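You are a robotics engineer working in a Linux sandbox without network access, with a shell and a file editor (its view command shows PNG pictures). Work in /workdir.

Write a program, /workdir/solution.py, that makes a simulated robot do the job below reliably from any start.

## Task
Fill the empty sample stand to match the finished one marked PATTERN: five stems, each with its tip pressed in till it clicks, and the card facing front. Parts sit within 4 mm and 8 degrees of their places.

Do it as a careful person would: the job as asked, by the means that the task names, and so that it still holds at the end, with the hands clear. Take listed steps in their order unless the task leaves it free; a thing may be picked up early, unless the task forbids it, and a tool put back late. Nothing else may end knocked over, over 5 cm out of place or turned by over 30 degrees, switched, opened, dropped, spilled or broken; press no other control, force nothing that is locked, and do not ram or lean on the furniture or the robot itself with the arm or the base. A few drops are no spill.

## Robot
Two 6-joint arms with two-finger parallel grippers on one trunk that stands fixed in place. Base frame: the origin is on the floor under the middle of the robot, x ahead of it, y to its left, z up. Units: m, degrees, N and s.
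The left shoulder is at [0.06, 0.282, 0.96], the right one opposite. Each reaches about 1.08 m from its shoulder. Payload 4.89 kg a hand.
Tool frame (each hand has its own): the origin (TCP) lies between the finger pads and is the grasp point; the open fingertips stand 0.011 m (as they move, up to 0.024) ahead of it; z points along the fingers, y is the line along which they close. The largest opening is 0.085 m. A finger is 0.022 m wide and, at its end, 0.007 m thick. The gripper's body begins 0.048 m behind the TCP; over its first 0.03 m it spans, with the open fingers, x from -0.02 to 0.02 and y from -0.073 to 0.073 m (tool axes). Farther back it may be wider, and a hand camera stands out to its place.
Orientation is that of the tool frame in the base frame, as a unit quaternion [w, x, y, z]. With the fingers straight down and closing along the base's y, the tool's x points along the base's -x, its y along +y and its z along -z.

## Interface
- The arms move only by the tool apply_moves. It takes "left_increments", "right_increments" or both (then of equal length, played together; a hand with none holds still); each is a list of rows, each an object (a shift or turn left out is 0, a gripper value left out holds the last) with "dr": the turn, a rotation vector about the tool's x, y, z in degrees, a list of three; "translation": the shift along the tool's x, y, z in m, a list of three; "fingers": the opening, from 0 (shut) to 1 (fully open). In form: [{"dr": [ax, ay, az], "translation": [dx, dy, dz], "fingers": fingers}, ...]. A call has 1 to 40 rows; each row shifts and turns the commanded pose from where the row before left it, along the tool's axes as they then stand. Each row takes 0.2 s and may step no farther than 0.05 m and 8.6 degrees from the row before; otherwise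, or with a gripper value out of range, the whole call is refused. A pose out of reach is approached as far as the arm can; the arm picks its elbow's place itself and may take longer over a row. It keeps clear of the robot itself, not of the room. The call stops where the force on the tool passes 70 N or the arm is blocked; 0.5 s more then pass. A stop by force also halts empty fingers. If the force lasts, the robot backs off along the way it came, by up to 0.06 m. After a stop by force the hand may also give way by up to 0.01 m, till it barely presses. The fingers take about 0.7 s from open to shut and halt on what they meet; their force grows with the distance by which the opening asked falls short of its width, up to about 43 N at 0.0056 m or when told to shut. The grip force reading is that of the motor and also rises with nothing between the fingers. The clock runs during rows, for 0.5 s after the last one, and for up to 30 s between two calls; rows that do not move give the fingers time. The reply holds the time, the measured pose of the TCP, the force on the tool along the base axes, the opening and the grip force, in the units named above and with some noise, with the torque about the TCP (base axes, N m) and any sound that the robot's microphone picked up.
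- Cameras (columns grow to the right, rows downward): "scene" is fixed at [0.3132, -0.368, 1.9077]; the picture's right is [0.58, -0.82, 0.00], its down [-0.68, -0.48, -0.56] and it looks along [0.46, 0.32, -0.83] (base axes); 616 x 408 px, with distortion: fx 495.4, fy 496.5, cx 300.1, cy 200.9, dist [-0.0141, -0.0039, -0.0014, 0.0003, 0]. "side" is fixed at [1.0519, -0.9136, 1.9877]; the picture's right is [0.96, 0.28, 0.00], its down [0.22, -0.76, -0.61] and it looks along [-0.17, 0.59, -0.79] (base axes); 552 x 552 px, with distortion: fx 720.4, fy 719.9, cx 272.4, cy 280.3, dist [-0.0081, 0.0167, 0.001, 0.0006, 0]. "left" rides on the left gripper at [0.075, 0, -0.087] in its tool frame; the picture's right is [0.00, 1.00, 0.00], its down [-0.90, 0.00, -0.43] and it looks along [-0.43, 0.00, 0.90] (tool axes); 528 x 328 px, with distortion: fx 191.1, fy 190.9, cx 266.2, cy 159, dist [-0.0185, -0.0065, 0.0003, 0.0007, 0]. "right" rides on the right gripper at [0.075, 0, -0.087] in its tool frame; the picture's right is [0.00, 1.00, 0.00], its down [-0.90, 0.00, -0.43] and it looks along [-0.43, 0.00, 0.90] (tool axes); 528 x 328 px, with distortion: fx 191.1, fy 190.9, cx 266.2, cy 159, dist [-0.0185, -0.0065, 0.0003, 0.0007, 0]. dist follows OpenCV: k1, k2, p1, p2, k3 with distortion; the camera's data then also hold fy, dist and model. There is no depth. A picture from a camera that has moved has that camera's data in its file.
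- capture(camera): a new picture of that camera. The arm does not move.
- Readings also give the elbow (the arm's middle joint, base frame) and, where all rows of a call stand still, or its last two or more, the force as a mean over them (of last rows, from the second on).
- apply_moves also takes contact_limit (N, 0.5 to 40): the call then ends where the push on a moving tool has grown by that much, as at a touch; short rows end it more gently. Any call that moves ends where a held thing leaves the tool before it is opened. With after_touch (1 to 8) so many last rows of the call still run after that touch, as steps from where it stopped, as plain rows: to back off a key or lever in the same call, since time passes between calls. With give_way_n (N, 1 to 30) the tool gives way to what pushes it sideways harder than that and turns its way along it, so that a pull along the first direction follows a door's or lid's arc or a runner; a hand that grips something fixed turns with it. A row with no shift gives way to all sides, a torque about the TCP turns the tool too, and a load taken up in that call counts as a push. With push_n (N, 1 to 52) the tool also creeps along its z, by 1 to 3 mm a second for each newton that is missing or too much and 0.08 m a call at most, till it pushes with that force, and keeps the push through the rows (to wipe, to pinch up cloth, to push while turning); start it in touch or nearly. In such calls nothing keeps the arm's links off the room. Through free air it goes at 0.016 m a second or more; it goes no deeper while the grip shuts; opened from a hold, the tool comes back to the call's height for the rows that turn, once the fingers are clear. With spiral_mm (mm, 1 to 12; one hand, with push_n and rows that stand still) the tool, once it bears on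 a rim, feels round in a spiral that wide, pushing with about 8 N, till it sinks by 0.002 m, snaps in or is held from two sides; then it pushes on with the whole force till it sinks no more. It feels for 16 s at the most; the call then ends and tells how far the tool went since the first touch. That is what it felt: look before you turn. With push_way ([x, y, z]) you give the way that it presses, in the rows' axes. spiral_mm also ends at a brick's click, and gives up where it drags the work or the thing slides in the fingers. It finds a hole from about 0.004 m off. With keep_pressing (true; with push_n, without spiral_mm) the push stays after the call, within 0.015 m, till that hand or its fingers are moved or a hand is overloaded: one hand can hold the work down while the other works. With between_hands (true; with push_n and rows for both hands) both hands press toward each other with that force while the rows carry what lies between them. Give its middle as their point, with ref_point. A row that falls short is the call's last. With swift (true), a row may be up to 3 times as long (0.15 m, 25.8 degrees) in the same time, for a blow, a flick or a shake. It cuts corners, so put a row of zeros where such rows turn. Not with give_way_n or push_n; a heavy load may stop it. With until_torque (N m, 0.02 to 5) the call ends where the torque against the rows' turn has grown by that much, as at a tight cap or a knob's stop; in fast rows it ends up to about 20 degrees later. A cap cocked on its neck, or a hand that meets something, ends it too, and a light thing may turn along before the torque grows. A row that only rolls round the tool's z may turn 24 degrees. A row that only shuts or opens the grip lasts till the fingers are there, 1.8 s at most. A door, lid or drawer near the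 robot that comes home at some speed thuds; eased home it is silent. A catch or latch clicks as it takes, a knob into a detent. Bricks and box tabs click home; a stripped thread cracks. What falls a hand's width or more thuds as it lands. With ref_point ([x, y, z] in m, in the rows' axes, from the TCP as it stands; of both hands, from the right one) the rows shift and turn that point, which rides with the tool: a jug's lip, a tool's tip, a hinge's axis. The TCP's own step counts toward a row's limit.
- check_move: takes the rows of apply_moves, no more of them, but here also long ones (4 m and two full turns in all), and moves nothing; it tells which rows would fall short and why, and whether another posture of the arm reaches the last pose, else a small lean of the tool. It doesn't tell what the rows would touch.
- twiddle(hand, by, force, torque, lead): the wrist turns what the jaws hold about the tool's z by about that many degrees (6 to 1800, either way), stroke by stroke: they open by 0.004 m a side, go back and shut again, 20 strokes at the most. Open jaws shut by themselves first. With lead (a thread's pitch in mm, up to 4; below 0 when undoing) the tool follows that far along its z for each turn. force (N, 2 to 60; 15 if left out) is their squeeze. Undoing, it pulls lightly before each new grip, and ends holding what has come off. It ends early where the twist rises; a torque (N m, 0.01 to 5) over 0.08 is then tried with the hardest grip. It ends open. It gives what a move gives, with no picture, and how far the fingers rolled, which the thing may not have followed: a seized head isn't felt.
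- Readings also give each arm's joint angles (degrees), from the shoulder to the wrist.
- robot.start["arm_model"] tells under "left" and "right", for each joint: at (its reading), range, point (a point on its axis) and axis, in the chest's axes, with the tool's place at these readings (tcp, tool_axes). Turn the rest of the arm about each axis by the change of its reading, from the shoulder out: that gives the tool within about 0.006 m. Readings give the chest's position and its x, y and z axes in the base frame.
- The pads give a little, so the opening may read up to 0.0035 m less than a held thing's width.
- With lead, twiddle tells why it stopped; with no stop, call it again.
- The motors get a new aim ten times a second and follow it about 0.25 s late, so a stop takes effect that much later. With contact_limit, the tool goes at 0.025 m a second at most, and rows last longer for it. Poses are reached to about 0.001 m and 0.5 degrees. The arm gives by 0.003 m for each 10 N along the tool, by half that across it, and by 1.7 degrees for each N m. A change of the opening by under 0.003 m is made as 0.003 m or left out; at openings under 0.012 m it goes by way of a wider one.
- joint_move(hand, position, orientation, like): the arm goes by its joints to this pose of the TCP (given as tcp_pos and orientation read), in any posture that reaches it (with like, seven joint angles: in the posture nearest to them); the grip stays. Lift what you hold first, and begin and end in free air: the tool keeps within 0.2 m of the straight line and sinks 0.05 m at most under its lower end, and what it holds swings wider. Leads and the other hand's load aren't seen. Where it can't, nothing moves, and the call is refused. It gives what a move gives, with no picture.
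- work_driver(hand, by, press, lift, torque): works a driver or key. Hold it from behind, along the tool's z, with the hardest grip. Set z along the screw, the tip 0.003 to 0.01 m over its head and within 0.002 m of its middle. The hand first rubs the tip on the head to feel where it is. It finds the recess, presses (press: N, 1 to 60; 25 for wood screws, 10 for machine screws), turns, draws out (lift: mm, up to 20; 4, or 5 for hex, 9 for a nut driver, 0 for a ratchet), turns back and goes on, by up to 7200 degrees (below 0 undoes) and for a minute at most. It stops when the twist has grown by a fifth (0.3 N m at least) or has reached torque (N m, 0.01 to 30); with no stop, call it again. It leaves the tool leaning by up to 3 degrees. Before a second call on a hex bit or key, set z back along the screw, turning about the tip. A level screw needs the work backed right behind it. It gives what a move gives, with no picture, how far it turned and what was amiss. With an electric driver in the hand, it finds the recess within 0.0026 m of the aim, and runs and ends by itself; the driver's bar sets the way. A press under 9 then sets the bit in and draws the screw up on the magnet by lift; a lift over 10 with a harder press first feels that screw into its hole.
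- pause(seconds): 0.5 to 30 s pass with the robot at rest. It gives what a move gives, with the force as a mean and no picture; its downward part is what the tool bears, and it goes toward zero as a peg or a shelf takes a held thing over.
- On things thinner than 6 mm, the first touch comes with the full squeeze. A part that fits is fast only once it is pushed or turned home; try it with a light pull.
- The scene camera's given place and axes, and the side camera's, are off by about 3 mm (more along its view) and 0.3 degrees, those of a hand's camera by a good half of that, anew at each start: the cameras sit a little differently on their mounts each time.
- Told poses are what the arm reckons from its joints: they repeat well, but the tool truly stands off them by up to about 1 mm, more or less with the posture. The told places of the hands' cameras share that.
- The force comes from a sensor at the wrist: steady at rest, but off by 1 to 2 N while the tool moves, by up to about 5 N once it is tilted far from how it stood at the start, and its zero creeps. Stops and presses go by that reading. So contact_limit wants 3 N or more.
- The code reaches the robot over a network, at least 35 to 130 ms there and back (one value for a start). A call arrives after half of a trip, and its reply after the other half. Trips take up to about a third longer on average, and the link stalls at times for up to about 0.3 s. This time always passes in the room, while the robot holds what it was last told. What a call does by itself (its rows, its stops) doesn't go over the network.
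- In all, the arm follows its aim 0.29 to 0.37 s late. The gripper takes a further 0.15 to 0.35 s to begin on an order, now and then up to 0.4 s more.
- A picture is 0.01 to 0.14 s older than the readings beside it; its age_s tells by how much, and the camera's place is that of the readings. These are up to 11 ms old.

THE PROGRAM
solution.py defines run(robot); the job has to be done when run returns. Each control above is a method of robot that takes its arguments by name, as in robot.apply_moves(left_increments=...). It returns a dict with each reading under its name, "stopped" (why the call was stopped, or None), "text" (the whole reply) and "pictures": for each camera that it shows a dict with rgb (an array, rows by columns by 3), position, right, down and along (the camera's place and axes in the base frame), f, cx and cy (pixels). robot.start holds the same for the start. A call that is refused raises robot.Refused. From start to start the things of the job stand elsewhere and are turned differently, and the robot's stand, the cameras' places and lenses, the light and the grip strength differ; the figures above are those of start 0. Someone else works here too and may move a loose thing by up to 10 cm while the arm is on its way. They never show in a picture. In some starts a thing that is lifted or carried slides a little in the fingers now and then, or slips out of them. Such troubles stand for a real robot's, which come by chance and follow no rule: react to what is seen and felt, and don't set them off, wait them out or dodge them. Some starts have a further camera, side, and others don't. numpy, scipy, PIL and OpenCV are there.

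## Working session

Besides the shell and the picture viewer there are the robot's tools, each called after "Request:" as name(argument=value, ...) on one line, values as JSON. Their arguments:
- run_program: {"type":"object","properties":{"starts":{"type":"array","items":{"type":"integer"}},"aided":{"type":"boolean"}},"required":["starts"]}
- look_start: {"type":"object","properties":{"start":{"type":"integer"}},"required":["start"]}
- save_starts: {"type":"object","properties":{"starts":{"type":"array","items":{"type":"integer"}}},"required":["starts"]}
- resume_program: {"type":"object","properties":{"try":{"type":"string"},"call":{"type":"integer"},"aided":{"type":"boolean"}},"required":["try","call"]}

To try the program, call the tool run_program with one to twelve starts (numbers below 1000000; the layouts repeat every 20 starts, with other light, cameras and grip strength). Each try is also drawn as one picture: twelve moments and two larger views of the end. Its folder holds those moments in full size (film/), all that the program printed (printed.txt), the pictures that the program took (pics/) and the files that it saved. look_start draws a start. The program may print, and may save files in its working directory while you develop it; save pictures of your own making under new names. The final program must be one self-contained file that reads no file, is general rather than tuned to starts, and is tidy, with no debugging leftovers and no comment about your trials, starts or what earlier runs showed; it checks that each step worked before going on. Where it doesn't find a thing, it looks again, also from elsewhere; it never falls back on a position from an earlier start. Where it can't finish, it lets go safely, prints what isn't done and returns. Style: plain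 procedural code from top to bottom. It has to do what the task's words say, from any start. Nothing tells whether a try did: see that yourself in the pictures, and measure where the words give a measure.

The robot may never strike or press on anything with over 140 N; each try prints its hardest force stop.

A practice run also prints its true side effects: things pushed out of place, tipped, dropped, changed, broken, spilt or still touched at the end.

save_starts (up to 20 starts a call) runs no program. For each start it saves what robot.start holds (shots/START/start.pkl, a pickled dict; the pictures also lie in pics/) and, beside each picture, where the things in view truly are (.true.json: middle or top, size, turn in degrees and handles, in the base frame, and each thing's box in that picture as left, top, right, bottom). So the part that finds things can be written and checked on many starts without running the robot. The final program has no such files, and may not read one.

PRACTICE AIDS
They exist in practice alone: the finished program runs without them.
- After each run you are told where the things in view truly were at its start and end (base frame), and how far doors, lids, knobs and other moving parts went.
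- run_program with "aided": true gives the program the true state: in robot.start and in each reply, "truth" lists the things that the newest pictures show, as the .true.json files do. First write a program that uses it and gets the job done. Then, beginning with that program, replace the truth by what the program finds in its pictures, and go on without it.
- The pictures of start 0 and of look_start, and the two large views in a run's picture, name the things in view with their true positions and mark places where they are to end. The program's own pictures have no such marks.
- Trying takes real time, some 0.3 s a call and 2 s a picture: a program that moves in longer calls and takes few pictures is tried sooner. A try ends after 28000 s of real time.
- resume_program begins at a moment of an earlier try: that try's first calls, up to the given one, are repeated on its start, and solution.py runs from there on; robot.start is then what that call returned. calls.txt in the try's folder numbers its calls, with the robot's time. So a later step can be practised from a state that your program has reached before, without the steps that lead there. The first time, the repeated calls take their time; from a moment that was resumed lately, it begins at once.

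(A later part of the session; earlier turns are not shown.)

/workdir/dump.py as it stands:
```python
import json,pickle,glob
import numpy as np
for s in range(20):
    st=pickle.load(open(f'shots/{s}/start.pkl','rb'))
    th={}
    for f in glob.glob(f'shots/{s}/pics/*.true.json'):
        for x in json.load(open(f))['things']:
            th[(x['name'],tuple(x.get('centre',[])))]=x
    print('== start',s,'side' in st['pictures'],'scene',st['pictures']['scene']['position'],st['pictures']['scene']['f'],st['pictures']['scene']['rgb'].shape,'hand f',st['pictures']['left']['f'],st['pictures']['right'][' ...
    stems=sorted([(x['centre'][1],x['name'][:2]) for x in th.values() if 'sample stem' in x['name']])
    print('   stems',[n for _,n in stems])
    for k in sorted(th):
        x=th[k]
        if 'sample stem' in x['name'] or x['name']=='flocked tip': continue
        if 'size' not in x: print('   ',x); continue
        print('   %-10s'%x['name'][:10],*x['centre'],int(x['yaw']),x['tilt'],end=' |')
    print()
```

```bash
cd /workdir && python3 dump.py | cut -c1-900; cat exp0.py; cat e4.py; cat e5.py; cat e6.py; cat lib0.py
```

```text
== start 0 True scene [ 0.3132 -0.368   1.9077] 495.4 (408, 616, 3) hand f 191.1 191.1
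   stems ['bl', 'pi', 'gr', 'go', 'wh']
   empty samp 0.857 -0.108 0.765 -82 0 |   header car 0.906 -0.38 0.808 -90 0 |   large floc 0.828 -0.464 0.775 117 4 |   lip brush  0.769 -0.099 0.754 -172 87 |   mascara br 0.938 -0.151 0.754 152 94 |   silicone t 0.759 -0.403 0.756 -20 104 |   steel ball 0.831 -0.38 0.771 -90 0 |   stem board 0.751 0.156 0.756 -94 0 |
== start 1 True scene [ 0.9251 -0.6415  1.7742] 383.7 (408, 616, 3) hand f 191.1 191.1
   stems ['bl', 'pi', 'gr', 'go', 'wh']
   empty samp 0.9 -0.026 0.765 -91 0 |   header car 0.907 -0.28 0.808 -91 0 |   large floc 0.832 -0.321 0.774 -91 0 |   lip brush  0.813 -0.127 0.754 -156 87 |   mascara br 0.945 -0.347 0.754 -42 94 |   silicone t 0.835 -0.456 0.756 -117 104 |   steel ball 0.832 -0.279 0.771 -91 0 |   stem board 0.754 0.223 0.756 -83 0 |   tip board  0.867 -0.28 0.765 -91 0 |
== start 2 True scene [-0.0156 -1.117   1.3411] 554.6 (408, 616, 3) hand f 191.1 191.1
   stems ['bl', 'pi', 'gr', 'go', 'wh']
   empty samp 0.699 -0.033 0.765 -85 0 |   header car 0.706 -0.28 0.808 -90 0 |   large floc 0.631 -0.322 0.774 -90 0 |   lip brush  0.686 -0.463 0.754 -78 87 |   mascara br 0.517 -0.076 0.754 -149 94 |   pattern st 0.69 0.247 0.803 -90 0 |    {'name': 'right press trigger', 'centre': [0.798, 0.073, 0.785], 'moves': 'slides', 'axis': [0.0, 0.0, -1.0], 'now': -0.0, 'shut_open': [0.0, 0.003], 'box': [210, 210, 229, 217]}
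   silicone t 0.631 -0.364 0.773 -90 0 |   steel ball 0.631 -0.28 0.771 -90 0 |   stem board 0.551 0.218 0.756 -88 0 |   tip board  0.666 -0.28 0.765 -90 0 |
== start 3 True scene [ 0.0675 -0.4252  1.6905] 467.5 (408, 616, 3) hand f 191.1 191.1
   stems ['bl', 'pi', 'gr', 'go', 'wh']
   empty samp 0.78 0.044 0.765 -89 0 |   header car 0.803 -0.208 0.808 -86 0 |   large floc 0.732 -0.255 0.774 -86 0 |   lip brush  0.688 0.146 0.754 -85 87 |   mascara br 0.673 -0.395 0.754 -170 94 |   silicone t 0.598 -0.371 0.756 -123 104 |   stem board 0.677 0.293 0.756 -93 0 |   tip board  0.764 -0.211 0.765 -86 0 |
== start 4 True scene [-0.0783 -0.6666  1.8726] 554.6 (408, 616, 3) hand f 191.1 191.1
   stems ['bl', 'pi', 'gr', 'go', 'wh']
   empty samp 0.876 0.028 0.765 -93 0 |   header car 0.906 -0.23 0.808 -90 0 |   large floc 0.831 -0.272 0.774 -90 0 |   lip brush  0.723 -0.122 0.754 -159 87 |   pattern st 0.9 0.31 0.803 -93 0 |   silicone t 0.836 -0.441 0.756 -50 104 |   steel ball 0.831 -0.23 0.771 -90 0 |   stem board 0.772 0.297 0.756 -91 0 |   tip board  0.866 -0.23 0.765 -90 0 |
== start 5 True scene [-0.0036 -0.701   2.0345] 554.6 (408, 616, 3) hand f 191.1 191.1
   stems ['bl', 'pi', 'gr', 'go', 'wh']
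   empty samp 0.866 -0.124 0.765 -86 0 |   finished w 1.047 -0.364 0.763 92 90 |   finished w 1.047 -0.331 0.763 88 90 |   header car 0.906 -0.38 0.808 -90 0 |   large floc 0.831 -0.422 0.774 -90 0 |   lip brush  0.722 -0.32 0.754 119 87 |   mascara br 0.922 -0.56 0.754 -98 94 |   silicone t 0.714 -0.433 0.756 129 104 |   steel ball 0.831 -0.38 0.771 -90 0 |   stem board 0.752 0.112 0.756 -76 0 |   tip board  0.866 -0.38 0.765 -90 0 |
== start 6 True scene [ 0.0382 -0.2055  1.6525] 554.6 (408, 616, 3) hand f 191.1 191.1
   stems ['bl', 'pi', 'gr', 'go', 'wh']
   empty samp 0.862 0.038 0.765 -97 0 |   header car 0.906 -0.23 0.808 -90 0 |   large floc 0.831 -0.272 0.774 -90 0 |   lip brush  0.749 -0.139 0.754 114 87 |   mascara br 0.749 -0.29 0.754 -149 94 |   pattern st 0.895 0.337 0.803 -99 0 |   silicone t 0.831 -0.314 0.773 -90 0 |   steel ball 0.831 -0.23 0.771 -90 0 |   stem board 0.781 0.295 0.756 -90 0 |   tip board  0.866 -0.23 0.765 -90 0 |
== start 7 True scene [-0.1463 -0.8961  2.3115] 554.6 (408, 616, 3) hand f 191.1 191.1
   stems ['bl', 'pi', 'gr', 'go', 'wh']
   applicator 0.809 0.536 0.763 179 90 |   empty samp 0.662 0.104 0.765 -90 0 |   header car 0.706 -0.18 0.808 -90 0 |   large floc 0.631 -0.222 0.774 -90 0 |   lip brush  0.571 -0.291 0.754 -88 87 |   mascara br 0.607 -0.06 0.754 154 94 |   pattern st 0.688 0.367 0.803 -81 0 |   silicone t 0.706 -0.372 0.756 -125 104 |   steel ball 0.631 -0.18 0.771 -90 0 |   stem board 0.565 0.342 0.756 -90 0 |   tip board  0.666 -0.18 0.765 -90 0 |
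== start 8 True scene [ 0.9216 -0.4077  1.8391] 349.7 (408, 616, 3) hand f 191.1 191.1
   stems ['bl', 'pi', 'gr', 'go', 'wh']
   empty samp 0.855 0.007 0.765 -85 0 |   header car 0.854 -0.232 0.808 -89 0 |   large floc 0.78 -0.276 0.774 -89 0 |   lip brush  0.89 -0.178 0.754 -118 87 |   mascara br 0.743 -0.296 0.754 -157 94 |   pattern st 0.838 0.284 0.803 -99 0 |   silicone t 0.781 -0.318 0.773 -89 0 |   steel ball 0.779 -0.234 0.771 -89 0 |   stem board 0.717 0.289 0.756 -91 0 |   tip board  0.814 -0.233 0.765 -89 0 |
== start 9 True scene [-0.0674 -0.2162  1.8149] 480.7 (408, 616, 3) hand f 191.1 191.1
   stems ['bl', 'pi', 'gr', 'go', 'wh']
   empty samp 0.763 -0.012 0.765 -83 0 |   header car 0.806 -0.28 0.808 -90 0 |   large floc 0.668 -0.385 0.755 -144 91 |   lip brush  0.653 -0.317 0.754 -146 87 |   mascara br 0.655 0.011 0.754 132 94 |   pattern st 0.787 0.283 0.803 -95 0 |   silicone t 0.694 -0.44 0.756 35 104 |   steel ball 0.731 -0.28 0.771 -90 0 |   stem board 0.657 0.24 0.756 -79 0 |   tip board  0.766 -0.28 0.765 -90 0 |
== start 10 True scene [-0.1404  1.1472  1.6657] 554.6 (408, 616, 3) hand f 191.1 191.1
   stems ['bl', 'pi', 'gr', 'go', 'wh']
   applicator 0.859 0.386 0.763 179 90 |   empty samp 0.699 -0.056 0.765 -87 0 |   header car 0.757 -0.348 0.808 -86 0 |   large floc 0.685 -0.395 0.774 -86 0 |   lip brush  0.769 -0.197 0.754 -176 87 |   mascara br 0.776 -0.121 0.754 -123 94 |   pattern st 0.739 0.226 0.803 -83 0 |   silicone t 0.709 -0.483 0.756 -6 103 |   steel ball 0.682 -0.354 0.771 -86 0 |   stem board 0.615 0.192 0.756 -88 0 |   tip board  0.717 -0.351 0.765 -86 0 |
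== start 11 True scene [1.1629 0.0087 2.1973] 423.5 (408, 616, 3) hand f 191.1 191.1
   stems ['bl', 'pi', 'gr', 'go', 'wh']
   empty samp 0.884 0.022 0.765 -76 0 |   header car 0.899 -0.241 0.808 -87 0 |   large floc 0.826 -0.287 0.774 -87 0 |   lip brush  0.754 -0.04 0.754 -114 87 |   mascara br 0.879 -0.45 0.754 -137 94 |   pattern st 0.903 0.331 0.803 -85 0 |   silicone t 0.828 -0.329 0.773 -87 0 |   steel ball 0.824 -0.245 0.771 -87 0 |   stem board 0.751 0.3 0.756 -78 0 |
== start 12 True scene [ 1.1325 -0.4307  1.8554] 444.0 (408, 616, 3) hand f 191.1 191.1
   stems ['bl', 'pi', 'gr', 'go', 'wh']
   empty samp 0.768 -0.098 0.765 -97 0 |   finished w 0.947 -0.314 0.763 92 90 |   finished w 0.947 -0.281 0.763 88 90 |   header car 0.801 -0.341 0.808 -83 0 |   large floc 0.732 -0.392 0.774 -83 0 |   lip brush  0.671 -0.101 0.754 -127 87 |   mascara br 0.704 0.073 0.754 113 94 |   silicone t 0.737 -0.434 0.773 -83 0 |   steel ball 0.727 -0.35 0.771 -83 0 |   stem board 0.659 0.214 0.756 -113 0 |   tip board  0.761 -0.346 0.765 -83 0 |
== start 13 True scene [ 0.9868 -0.5104  1.9563] 379.2 (408, 616, 3) hand f 191.1 191.1
   stems ['bl', 'pi', 'gr', 'go', 'wh']
   applicator 0.909 0.336 0.763 179 90 |   applicator 0.933 0.338 0.763 -176 90 |   empty samp 0.803 -0.083 0.765 -79 0 |   header car 0.806 -0.38 0.808 -90 0 |   large floc 0.731 -0.422 0.774 -90 0 |   lip brush  0.698 -0.523 0.754 -40 87 |   mascara br 0.609 -0.273 0.754 154 94 |   pattern st 0.793 0.171 0.803 -99 0 |   silicone t 0.646 -0.533 0.756 -129 104 |   steel ball 0.731 -0.38 0.771 -90 0 |   stem board 0.67 0.142 0.756 -93 0 |
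== start 14 True scene [ 1.0786 -0.5139  1.7481] 391.0 (408, 616, 3) hand f 191.1 191.1
   stems ['bl', 'pi', 'gr', 'go', 'wh']
   empty samp 0.849 0.088 0.765 -78 0 |   header car 0.854 -0.173 0.808 -99 0 |   large floc 0.773 -0.202 0.774 -99 0 |   lip brush  0.861 -0.343 0.754 -120 87 |   mascara br 0.694 -0.131 0.754 120 94 |   silicone t 0.692 -0.326 0.756 -19 104 |   steel ball 0.78 -0.161 0.771 -99 0 |   stem board 0.731 0.345 0.756 -90 0 |   tip board  0.814 -0.167 0.765 -99 0 |   tip tray   0.745 0.719 0.757 0 0 |
== start 15 True scene [ 0.9976 -0.7233  1.6467] 443.0 (408, 616, 3) hand f 191.1 191.1
   stems ['bl', 'pi', 'gr', 'go', 'wh']
   applicator 0.809 0.386 0.763 179 90 |   applicator 0.833 0.388 0.763 -176 90 |   empty samp 0.683 -0.082 0.765 -100 0 |   header car 0.706 -0.33 0.808 -90 0 |   large floc 0.631 -0.372 0.774 -90 0 |   lip brush  0.569 -0.349 0.754 -154 87 |   mascara br 0.509 -0.166 0.754 164 94 |   pattern st 0.673 0.184 0.803 -90 0 |   silicone t 0.584 -0.5 0.756 88 104 |   steel ball 0.631 -0.33 0.771 -90 0 |   stem board 0.581 0.195 0.756 -90 0 |
== start 16 True scene [ 1.1572 -0.3709  1.9668] 457.8 (408, 616, 3) hand f 191.1 191.1
   stems ['bl', 'pi', 'gr', 'go', 'wh']
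   empty samp 0.798 -0.066 0.765 -72 0 |   header car 0.856 -0.33 0.808 -90 0 |   large floc 0.781 -0.372 0.774 -90 0 |   lip brush  0.693 -0.142 0.754 88 87 |   mascara br 0.667 -0.291 0.754 169 94 |   pattern st 0.84 0.19 0.803 -84 0 |   silicone t 0.718 -0.471 0.756 75 104 |   steel ball 0.781 -0.33 0.771 -90 0 |   stem board 0.705 0.187 0.756 -74 0 |   tip board  0.816 -0.33 0.765 -90 0 |
== start 17 True scene [ 0.6395 -0.7324  2.0729] 432.8 (408, 616, 3) hand f 191.1 191.1
   stems ['bl', 'pi', 'gr', 'go', 'wh']
   empty samp 0.849 0.047 0.765 -77 0 |   header car 0.853 -0.234 0.808 -87 0 |   large floc 0.78 -0.28 0.774 -87 0 |   lip brush  0.697 -0.227 0.754 -151 87 |   mascara br 0.724 0.086 0.754 -144 94 |   pattern st 0.854 0.334 0.803 -87 0 |   silicone t 0.799 -0.361 0.756 -86 88 |   steel ball 0.778 -0.238 0.771 -87 0 |   stem board 0.718 0.298 0.756 -88 0 |   tip board  0.813 -0.236 0.765 -87 0 |
== start 18 True scene [ 1.2257 -0.4535  1.8555] 453.0 (408, 616, 3) hand f 191.1 191.1
   stems ['bl', 'pi', 'gr', 'go', 'wh']
   empty samp 0.853 -0.114 0.765 -103 0 |   header car 0.902 -0.37 0.808 -90 0 |   large floc 0.827 -0.413 0.774 -90 0 |   lip brush  0.765 -0.086 0.754 -28 87 |   mascara br 0.948 -0.347 0.754 167 94 |   pattern st 0.885 0.176 0.803 -85 0 |   silicone t 0.778 -0.442 0.756 -90 104 |   steel ball 0.827 -0.371 0.771 -90 0 |   stem board 0.764 0.144 0.756 -92 0 |   tip board  0.862 -0.37 0.765 -90 0 |
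== start 19 True scene [ 0.9846 -0.4219  1.8888] 382.9 (408, 616, 3) hand f 191.1 191.1
   stems ['bl', 'pi', 'gr', 'go', 'wh']
   applicator 0.909 0.386 0.763 179 90 |   applicator 0.933 0.388 0.763 -176 90 |   empty samp 0.791 -0.074 0.765 -96 0 |   header car 0.798 -0.325 0.808 -92 0 |   large floc 0.722 -0.365 0.774 -92 0 |   lip brush  0.844 -0.238 0.754 -6 87 |   mascara br 0.662 -0.251 0.754 -143 94 |   pattern st 0.803 0.216 0.803 -84 0 |   silicone t 0.72 -0.407 0.773 -92 0 |   steel ball 0.723 -0.323 0.771 -92 0 |   stem board 0.657 0.175 0.756 -79 0 |
CAL={}
def mm(prof): return [(h/1000,r/1000) for h,r in prof]
STAND=[box((-0.035,0.035),(-0.11,0.11),(0,0.0195)),box((0.014,0.030),(-0.1015,0.1015),(0.0195,0.031))]
HOLES=[lathe([(0.0195,0.0099)],(-0.014,i*0.042)) for i in range(-2,3)]
STEM=[lathe(mm([(0,9),(19,9)])),lathe(mm([(19,3.2),(54,3.2)]))]
SHANK=lathe(mm([(0,1.0),(0.8,1.5),(6,1.5)]))
TIPS={'lip brush':[SHANK,lathe(mm([(6,3.5),(19,3.7)])),lathe(mm([(19,3.7),(23,4.5),(27,4.2),(31,2.8),(36,0.4)]))],
'mascara brush':[SHANK,lathe(mm([(6,3),(11,3)])),lathe(mm([(11,5),(36,3.2)]))],
'silicone tip':[SHANK,lathe(mm([(6,3),(9,5.2),(12,6),(17,5.7),(24,3.4),(31,0.5)]))],
'large flocked tip':[SHANK,lathe(mm([(6,3),(18,4.8),(22,4.8),(27,3.8),(31,2),(32,0.8)]))],
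'steel ball tip':[SHANK,lathe(mm([(6,3),(15,3)])),lathe(mm([(20-6*np.cos(a),6*np.sin(a)) for a in np.linspace(0.1,3.04,12)]))]}
def zend(w): return 0.024-0.0571*(0.996-np.sqrt(1-((w/2-0.0052)/0.0571)**2))
def shoot(h,name=None):
    raw=snap2(h,name) if name else snap(h); p,R=pose(h); w=S['r'][h+'_opening']
    pic=mkpic(raw,CAL[h],R)
    pic['hide']=place(pads(w,zend(w))+padhide(w,zend(w)),p,R)
    return pic
def q(h,p,R,fingers=None,still=1,**k):
    p0,R0=pose(h)
    return play(h,rows_to(p0,R0,np.array(p,float),R,fingers=fingers)+[{}]*still,**k)
def settle(h,p,R,tol=0.0003):
    for i in range(6):
        p0,R0=pose(h); e=p-p0
        if np.linalg.norm(e[:2])<tol and abs(e[2])<2*tol: break
        q(h,p0+0.7*e,R if i==0 else R0)
    print('  settled',i,np.round(e*1000,1))
def over(h,p,R,z=0.92,fingers=None):
    p0,R0=pose(h); q(h,[p0[0],p0[1],max(z,p0[2])],R0,still=0); q(h,[p[0],p[1],max(z,p[2])],R,fingers,still=0); q(h,p,R)
def calibrate(h):
    raw=snap2(h,'cal_'+h[0]); CAL[h],a,b=calib(raw,*pose(h),S['r'][h+'_opening']); print('cal',h,CAL[h],a,b)
def fit_flat(pics,parts,x0,sig=(0.003,0.003,0.001,2),reaches=(5,4,3,2,1.5),**k):
    x,a,b=gfit(pics,lambda x,k:place(parts,x[:3],rz(x[3])),x0,sig,reaches,hide=lambda k:pics[k]['hide'],**k)
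    print('  fit',np.round(x,4),round(a,2),round(b,2)); return x
def fit_rod(pics,parts,t,R,sig=(0.002,0.002,0.002,3,3),reaches=(5,4,3,2,1.5),**k):
    f=lambda x:R@Rot.from_rotvec([x[3],x[4],0],degrees=True).as_matrix()
    x,a,b=gfit(pics,lambda x,k:place(parts,x[:3],f(x)),np.r_[t,0,0],sig,reaches,hide=lambda k:pics[k]['hide'],**k)
    print('  rod',np.round(x[:3],4),np.round(f(x)[:,2],3),round(a,2),round(b,2)); return x[:3],f(x)
def log(h,tag=''):
    r=S['r']; print('   ',tag,r[h+'_tcp_pos'],'F',r[h+'_ft_force'],'T',r[h+'_wrist_torque'],r[h+'_opening'],r[h+'_gripper_force'],r['stopped'] or '',{k:v for k,v in r.items() if 'sound' in k or 'hear' in k},[l for l in r['text'].split('\n') if not l.startswith(('left','right','chest','time'))])
def shift(h,d,n=1,still=0,**k):
    p,R=pose(h); return play(h,[{'translation':(R.T@np.array(d,float)/n).tolist()}]*n+[{}]*still,**k)
def tr(name):
    x=truth(S['r']).get(name)
    if x: print('   truth',name,x['centre'],x['yaw'],x['tilt'],x['foot_top_z'])
    return x
CMD={}
def sync(h): CMD[h]=pose(h)
def mv(h,p,R=None,fingers=None,still=1,step=0.04,**k):
    p0,R0=CMD[h]; R=R0 if R is None else R
    r=play(h,rows_to(p0,R0,np.array(p,float),R,step=step,fingers=fingers)+[{}]*still,**k)
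    if r['stopped'] or 'push_n' in k: sync(h)
    else: CMD[h]=(np.array(p,float),R)
    return r
def ov(h,p,R,z=0.92,fingers=None):
    p0,R0=CMD[h]; mv(h,[p0[0],p0[1],max(z,p0[2])],R0,still=0); mv(h,[p[0],p[1],max(z,p[2])],R,fingers,still=0); mv(h,p,R)
def lg(h,tag=''):
    r=S['r']; print('   ',tag,'t',r['time_s'],r[h+'_tcp_pos'],'F',r[h+'_ft_force'],'T',r[h+'_wrist_torque'],r[h+'_opening'],r[h+'_gripper_force'],{k:v for k,v in r.items() if not k.startswith(('left','right','chest','time','text','pictures','truth','stopped'))},[l[:200] for l in r['text'].split('\n') if not l.startswith(('left','right','chest','time'))])
def split(R):
    z=R[:,2]; ax=np.cross(-UP,z); sw=ax/max(np.linalg.norm(ax),1e-9)*np.degrees(np.arccos(np.clip(-z[2],-1,1)))
    M=turn(sw,-1)@R@DOWN
    return sw,np.degrees(np.arctan2(M[1,0],M[0,0]))
def leg(h,a,b,step=0.035):
    (p0,R0),(p1,R1)=a,b; s0,t0=split(R0); s1,t1=split(R1); q0,q1=ik(h,p0,R0),ik(h,p1,R1)
    want=SIDE[h]*((q1[5]-q0[5])-(q1[0]-q0[0])); d=t1-t0; d+=360*np.round((want-d)/360)
    n=int(max(1,np.ceil(np.linalg.norm(p1-p0)/step),np.ceil((np.linalg.norm(s1-s0)+abs(d))/8)))
    return [(p0+(p1-p0)*t,turn(s0+(s1-s0)*t,1)@rz(t0+d*t)@DOWN) for t in np.arange(1,n+1)/n]
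def move(h,*way,fingers=None,still=1,step=0.035,**k):
    a=pose(h); rows=[]
    for b in way:
        b=(np.array(b[0],float),b[1])
        if ik(h,*b) is None: print('UNREACHABLE',h,b[0]); return
        for c in leg(h,a,b,step):
            rows.append({'translation':(a[1].T@(c[0]-a[0])).tolist(),'dr':Rot.from_matrix(a[1].T@c[1]).as_rotvec(degrees=True).tolist()}); a=c
    if fingers is not None: rows[0]['fingers']=fingers/0.085
    return play(h,rows+[{}]*still,**k)
def travel(h,p,R,z=0.92,**k):
    p0,R0=pose(h); z=max(z,p[2])
    return move(h,([p0[0],p0[1],max(z,p0[2])],R0),([p[0],p[1],z],R),(p,R),**k)
def axisR(a):
    a=unit(a); ax=np.cross(UP,a); return turn(ax/max(np.linalg.norm(ax),1e-9),np.degrees(np.arccos(a[2])))
def run(robot):
    S['robot']=robot;S['r']=robot.start
    CAL['right']=np.array([0.00164,-0.00039,-0.00079]);CAL['left']=np.array([0.00048,-0.00152,0.00042])
    h='right'; st=np.array([0.6985,-0.0325,0.75]); yaw=4.55
    grip('left',0)
    for name,c,y,tl,i,hg,L in (('mascara brush',[0.517,-0.076,0.754],-149,94,0,0.017,0.036),('silicone tip',[0.631,-0.364,0.773],0,0,1,0.013,0.031),('large flocked tip',[0.631,-0.322,0.774],0,0,2,0.020,0.032),('steel ball tip',[0.631,-0.28,0.771],0,0,3,0.020,0.026),('lip brush',[0.686,-0.463,0.754],-78,87,4,0.014,0.036)):
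        a=rz(y+90)@ry(tl)@UP; f=np.array(c)-a*L/2
        if tl:
            R=tool(y+90,-45); g=f+a*hg; g[2]=0.751; g=g-R@[-0.011*np.sign(R[2,0]*1),0,0.024]
        else:
            f[2]=0.758; R=tool(0,40); g=f+a*hg-R@[0.004,0,0.016]
        print(name,g,ik(h,g,R))
        if name=='lip brush': break
        travel(h,g-0.04*R[:,2],R,fingers=0.04); pic=shoot(h,'tip%d'%i)
        f2,A=fit_rod([pic],TIPS[name][1:],f,axisR(a),(0.002,0.002,0.0001,2 if tl else 0.01,2 if tl else 0.01)); g=g+f2-f; f=f2
        move(h,(g+[0,0,0.012],R),fingers=0.022)
        if tl:
            shift(h,[0,0,-0.016],8,contact_limit=3); lg(h,'touch'); print(g); shift(h,[0,0,0.0012])
        else: move(h,(g,R))
        grip(h,0); lg(h,'grip'); p,R=pose(h)
        off=R.T@(f-p); off[1]=0; ax=R.T@a
        shift(h,[0,0,0.02],5,1); lg(h,'lift'); shoot(h,'lift%d'%i); tr(name)
        top=st+rz(yaw)@[-0.014,(2-i)*0.042,0.062]
        R=tool(35,np.degrees(np.arctan2(-ax[0],-ax[2]))); print('ax',ax,R@ax)
        Ro=tool(-45,45); travel('left',view_pose(top,Ro,0.22,0,0),Ro)
        travel(h,top-R@off+[0,0,0.006],R)
        for it in range(3):
            p,R=pose(h); pics=[shoot(h,'own%d_%d'%(i,it)),shoot('left','obs%d_%d'%(i,it))]
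            pics[1]['hide']=pics[1]['hide']+pics[0]['hide']
            f2,A=fit_rod(pics,TIPS[name],p+R@off,axisR(R@ax),(0.002,0.002,0.002,3,3),reaches=(4,3,2,1.5))
            s2,B=fit_rod(pics,[lathe(mm([(-30,3.2),(0,3.2)]))],top,np.eye(3),(0.002,0.002,0.002,1,1),reaches=(4,3,2,1.5))
            off=R.T@(f2-p); ax=R.T@A[:,2]; top=s2; tr(name)
            d=s2-f2; print('align',d*1000)
            if np.hypot(*d[:2])<0.0003: break
            shift(h,[d[0],d[1],0.003]); shift(h,[0,0,-0.003],1,1)
        shift(h,[0,0,d[2]+0.001],1,1); z=0.001
        for k in range(14):
            shift(h,[0,0,-0.0012],1,2); z-=0.0012; lg(h,'down %.1f'%(z*1000))
            if S['r'][h+'_ft_force'][2]>22 or 'heard' in S['r']: break
        shoot(h,'in%d'%i); shoot('left','ino%d'%i); tr(name)
        shift(h,[0,0,0.003],1,1); lg(h,'up')
        grip(h,0.02); p,R=pose(h); move(h,(p-0.04*R[:,2],R)); shoot(h,'done%d'%i); tr(name); tr('empty sample stand')
def run(robot):
    S['robot']=robot;S['r']=robot.start; CAL['right']=np.array([0.00164,-0.00039,-0.00079])
    h='right'; R=tool(35,49.3); P=np.array([0.6607,0.0391,0.8385])
    ex=rz(35)@[1,0,0]; ey=rz(35)@[0,1,0]; sync(h)
    mv(h,P+[0,0,0.004],R)
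    for o in [(5,0),(-5,0),(4,0),(-4,0),(3,0),(-3,0),(0,3),(0,-3),(2.4,0),(-2.4,0),(0,2.4),(0,-2.4),(1.9,0),(-1.9,0),(0,1.9),(0,-1.9),(1.4,0),(-1.4,0),(0,1.4),(0,-1.4),(1,0),(-1,0)]:
        Q=P+(ex*o[0]+ey*o[1])/1000
        mv(h,Q+[0,0,0.004]); mv(h,Q); p0=pose(h)[0]; F0=S['r'][h+'_ft_force'][2]; out=[]
        for k in range(14):
            mv(h,CMD[h][0]-[0,0,0.0015],still=2); F=S['r'][h+'_ft_force'][2]-F0; z=pose(h)[0][2]; out.append('%.1f:%.1f'%((z-0.835)*1000,F))
            if F>12 or (z<0.831 and F<2) or 'heard' in S['r']: break
        d=(pose(h)[0]-P)*1000
        print(o,'start %.1f %.1f'%((p0-P)@ex*1000,(p0-P)@ey*1000),'end %.1f %.1f'%(d@ex,d@ey),*out,S['r'].get('heard'))
        if 'heard' in S['r']: break
        mv(h,Q+[0,0,0.004]); shoot(h); tr('mascara brush'); tr('pink sample stem')
def run(robot):
    S['robot']=robot;S['r']=robot.start
    h='right'; R=tool(35,49.3); P=np.array([0.66,-0.1,0.95])
    move(h,(P,R))
    def mean(tag):
        ps=[]
        for i in range(4):
            play(h,[{'translation':[0,0,0.004]},{'translation':[0,0,-0.004]},{},{}]); ps.append(pose(h)[0])
        print(tag,np.round(R.T@(np.mean(ps,0)-P)*1000,2),np.round(Rot.from_matrix(R.T@pose(h)[1]).as_rotvec(degrees=True),2))
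    mean('start')
    play(h,[{'translation':[0.00014,0,0]}]*40); play(h,[{'translation':[-0.0056,0,0]}]); mean('40 rows of .14 in one call')
    for i in range(30): play(h,[{'translation':[0.00014,0,0]}])
    play(h,[{'translation':[-0.0042,0,0]}]); mean('30 calls of .14')
    for i in range(30): play(h,[{'translation':[0.0011,0,0.001]}])
    play(h,[{'translation':[-0.033,0,-0.03]}]); mean('30 calls of 1.1,1.0')
    for i in range(30): play(h,[{}])
    mean('30 still calls')
    play(h,[{'dr':[0,0,0.14]}]*40); play(h,[{'dr':[0,0,-5.6]}]); mean('40 rows of .14deg')
    play(h,[{'dr':[0,0,0.104]}]*40); play(h,[{'dr':[0,0,-4.16]}]); mean('40 rows of .104deg')
import json,pickle,glob
import numpy as np, cv2
def load(s):
    st=pickle.load(open(f'shots/{s}/start.pkl','rb'))
    th={}
    for f in glob.glob(f'shots/{s}/pics/*.true.json'):
        for x in json.load(open(f))['things']:
            th[x['name']]=x
    return st,th
def project(pic,P):
    P=np.asarray(P,float)-np.asarray(pic['position'])
    z=P@np.asarray(pic['along']); x=P@np.asarray(pic['right'])/z; y=P@np.asarray(pic['down'])/z
    k1,k2,p1,p2,k3=pic['dist']; r2=x*x+y*y
    g=1+k1*r2+k2*r2*r2+k3*r2**3
    xd=x*g+2*p1*x*y+p2*(r2+2*x*x); yd=y*g+p1*(r2+2*y*y)+2*p2*x*y
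    return np.stack([pic['f']*xd+pic['cx'],pic['fy']*yd+pic['cy']],-1)
def ortho(pic,x0,x1,y0,y1,z,res):
    xs=np.arange(x1,x0,-res); ys=np.arange(y1,y0,-res)
    X,Y=np.meshgrid(xs,ys,indexing='ij')
    uv=project(pic,np.stack([X,Y,np.full_like(X,z)],-1)).astype(np.float32)
    return cv2.remap(pic['rgb'],uv[...,0],uv[...,1],cv2.INTER_CUBIC)
def sheet(ims,cols,out,scale=1,labels=None):
    ims=[cv2.resize(np.ascontiguousarray(i),None,fx=scale,fy=scale,interpolation=cv2.INTER_CUBIC) if scale!=1 else np.ascontiguousarray(i).copy() for i in ims]
    h=max(i.shape[0] for i in ims); w=max(i.shape[1] for i in ims)
    rows=(len(ims)+cols-1)//cols
    S=np.zeros((rows*h,cols*w,3),np.uint8)
    for k,i in enumerate(ims):
        if i.ndim==2: i=np.dstack([i]*3)
        if labels: cv2.putText(i,str(labels[k]),(3,14),0,0.5,(255,255,0),1)
        S[k//cols*h:k//cols*h+i.shape[0],k%cols*w:k%cols*w+i.shape[1]]=i
    cv2.imwrite(out,S[...,::-1])
def pk(f):
    return list(pickle.load(open(f,'rb'))['pictures'].values())[0]
def pks(f):
    d=pickle.load(open(f,'rb')); return list(d['pictures'].values())[0],d['state']
def plane_view(pic,o,ex,ey,xr,yr,res,grid=0.01,gamma=1.0):
    xs=np.arange(xr[0],xr[1],res); ys=np.arange(yr[0],yr[1],res)
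    X,Y=np.meshgrid(xs,ys)
    P=np.asarray(o)+X[...,None]*np.asarray(ex)+Y[...,None]*np.asarray(ey)
    uv=project(pic,P).astype(np.float32)
    im=cv2.remap(pic['rgb'],uv[...,0],uv[...,1],cv2.INTER_CUBIC)
    im=(255*(im/255.)**gamma).astype(np.uint8)
    if grid:
        ov=im.copy()
        for g in np.arange(np.ceil(xr[0]/grid),xr[1]/grid):
            c=int(round((g*grid-xr[0])/res)); cv2.line(ov,(c,0),(c,im.shape[0]),(255,0,0) if g==0 else (0,255,255),1)
            if g%2==0: cv2.putText(im,'%g'%round(g*grid*1000,1),(c+1,10),0,0.33,(255,255,0),1);cv2.putText(ov,'%g'%round(g*grid*1000,1),(c+1,10),0,0.33,(255,255,0),1)
        for g in np.arange(np.ceil(yr[0]/grid),yr[1]/grid):
            c=int(round((g*grid-yr[0])/res)); cv2.line(ov,(0,c),(im.shape[1],c),(255,0,0) if g==0 else (0,255,255),1)
            if g%2==0: cv2.putText(im,'%g'%round(g*grid*1000,1),(1,c-1),0,0.33,(255,255,0),1);cv2.putText(ov,'%g'%round(g*grid*1000,1),(1,c-1),0,0.33,(255,255,0),1)
        im=cv2.addWeighted(im,0.72,ov,0.28,0)
    return im
```

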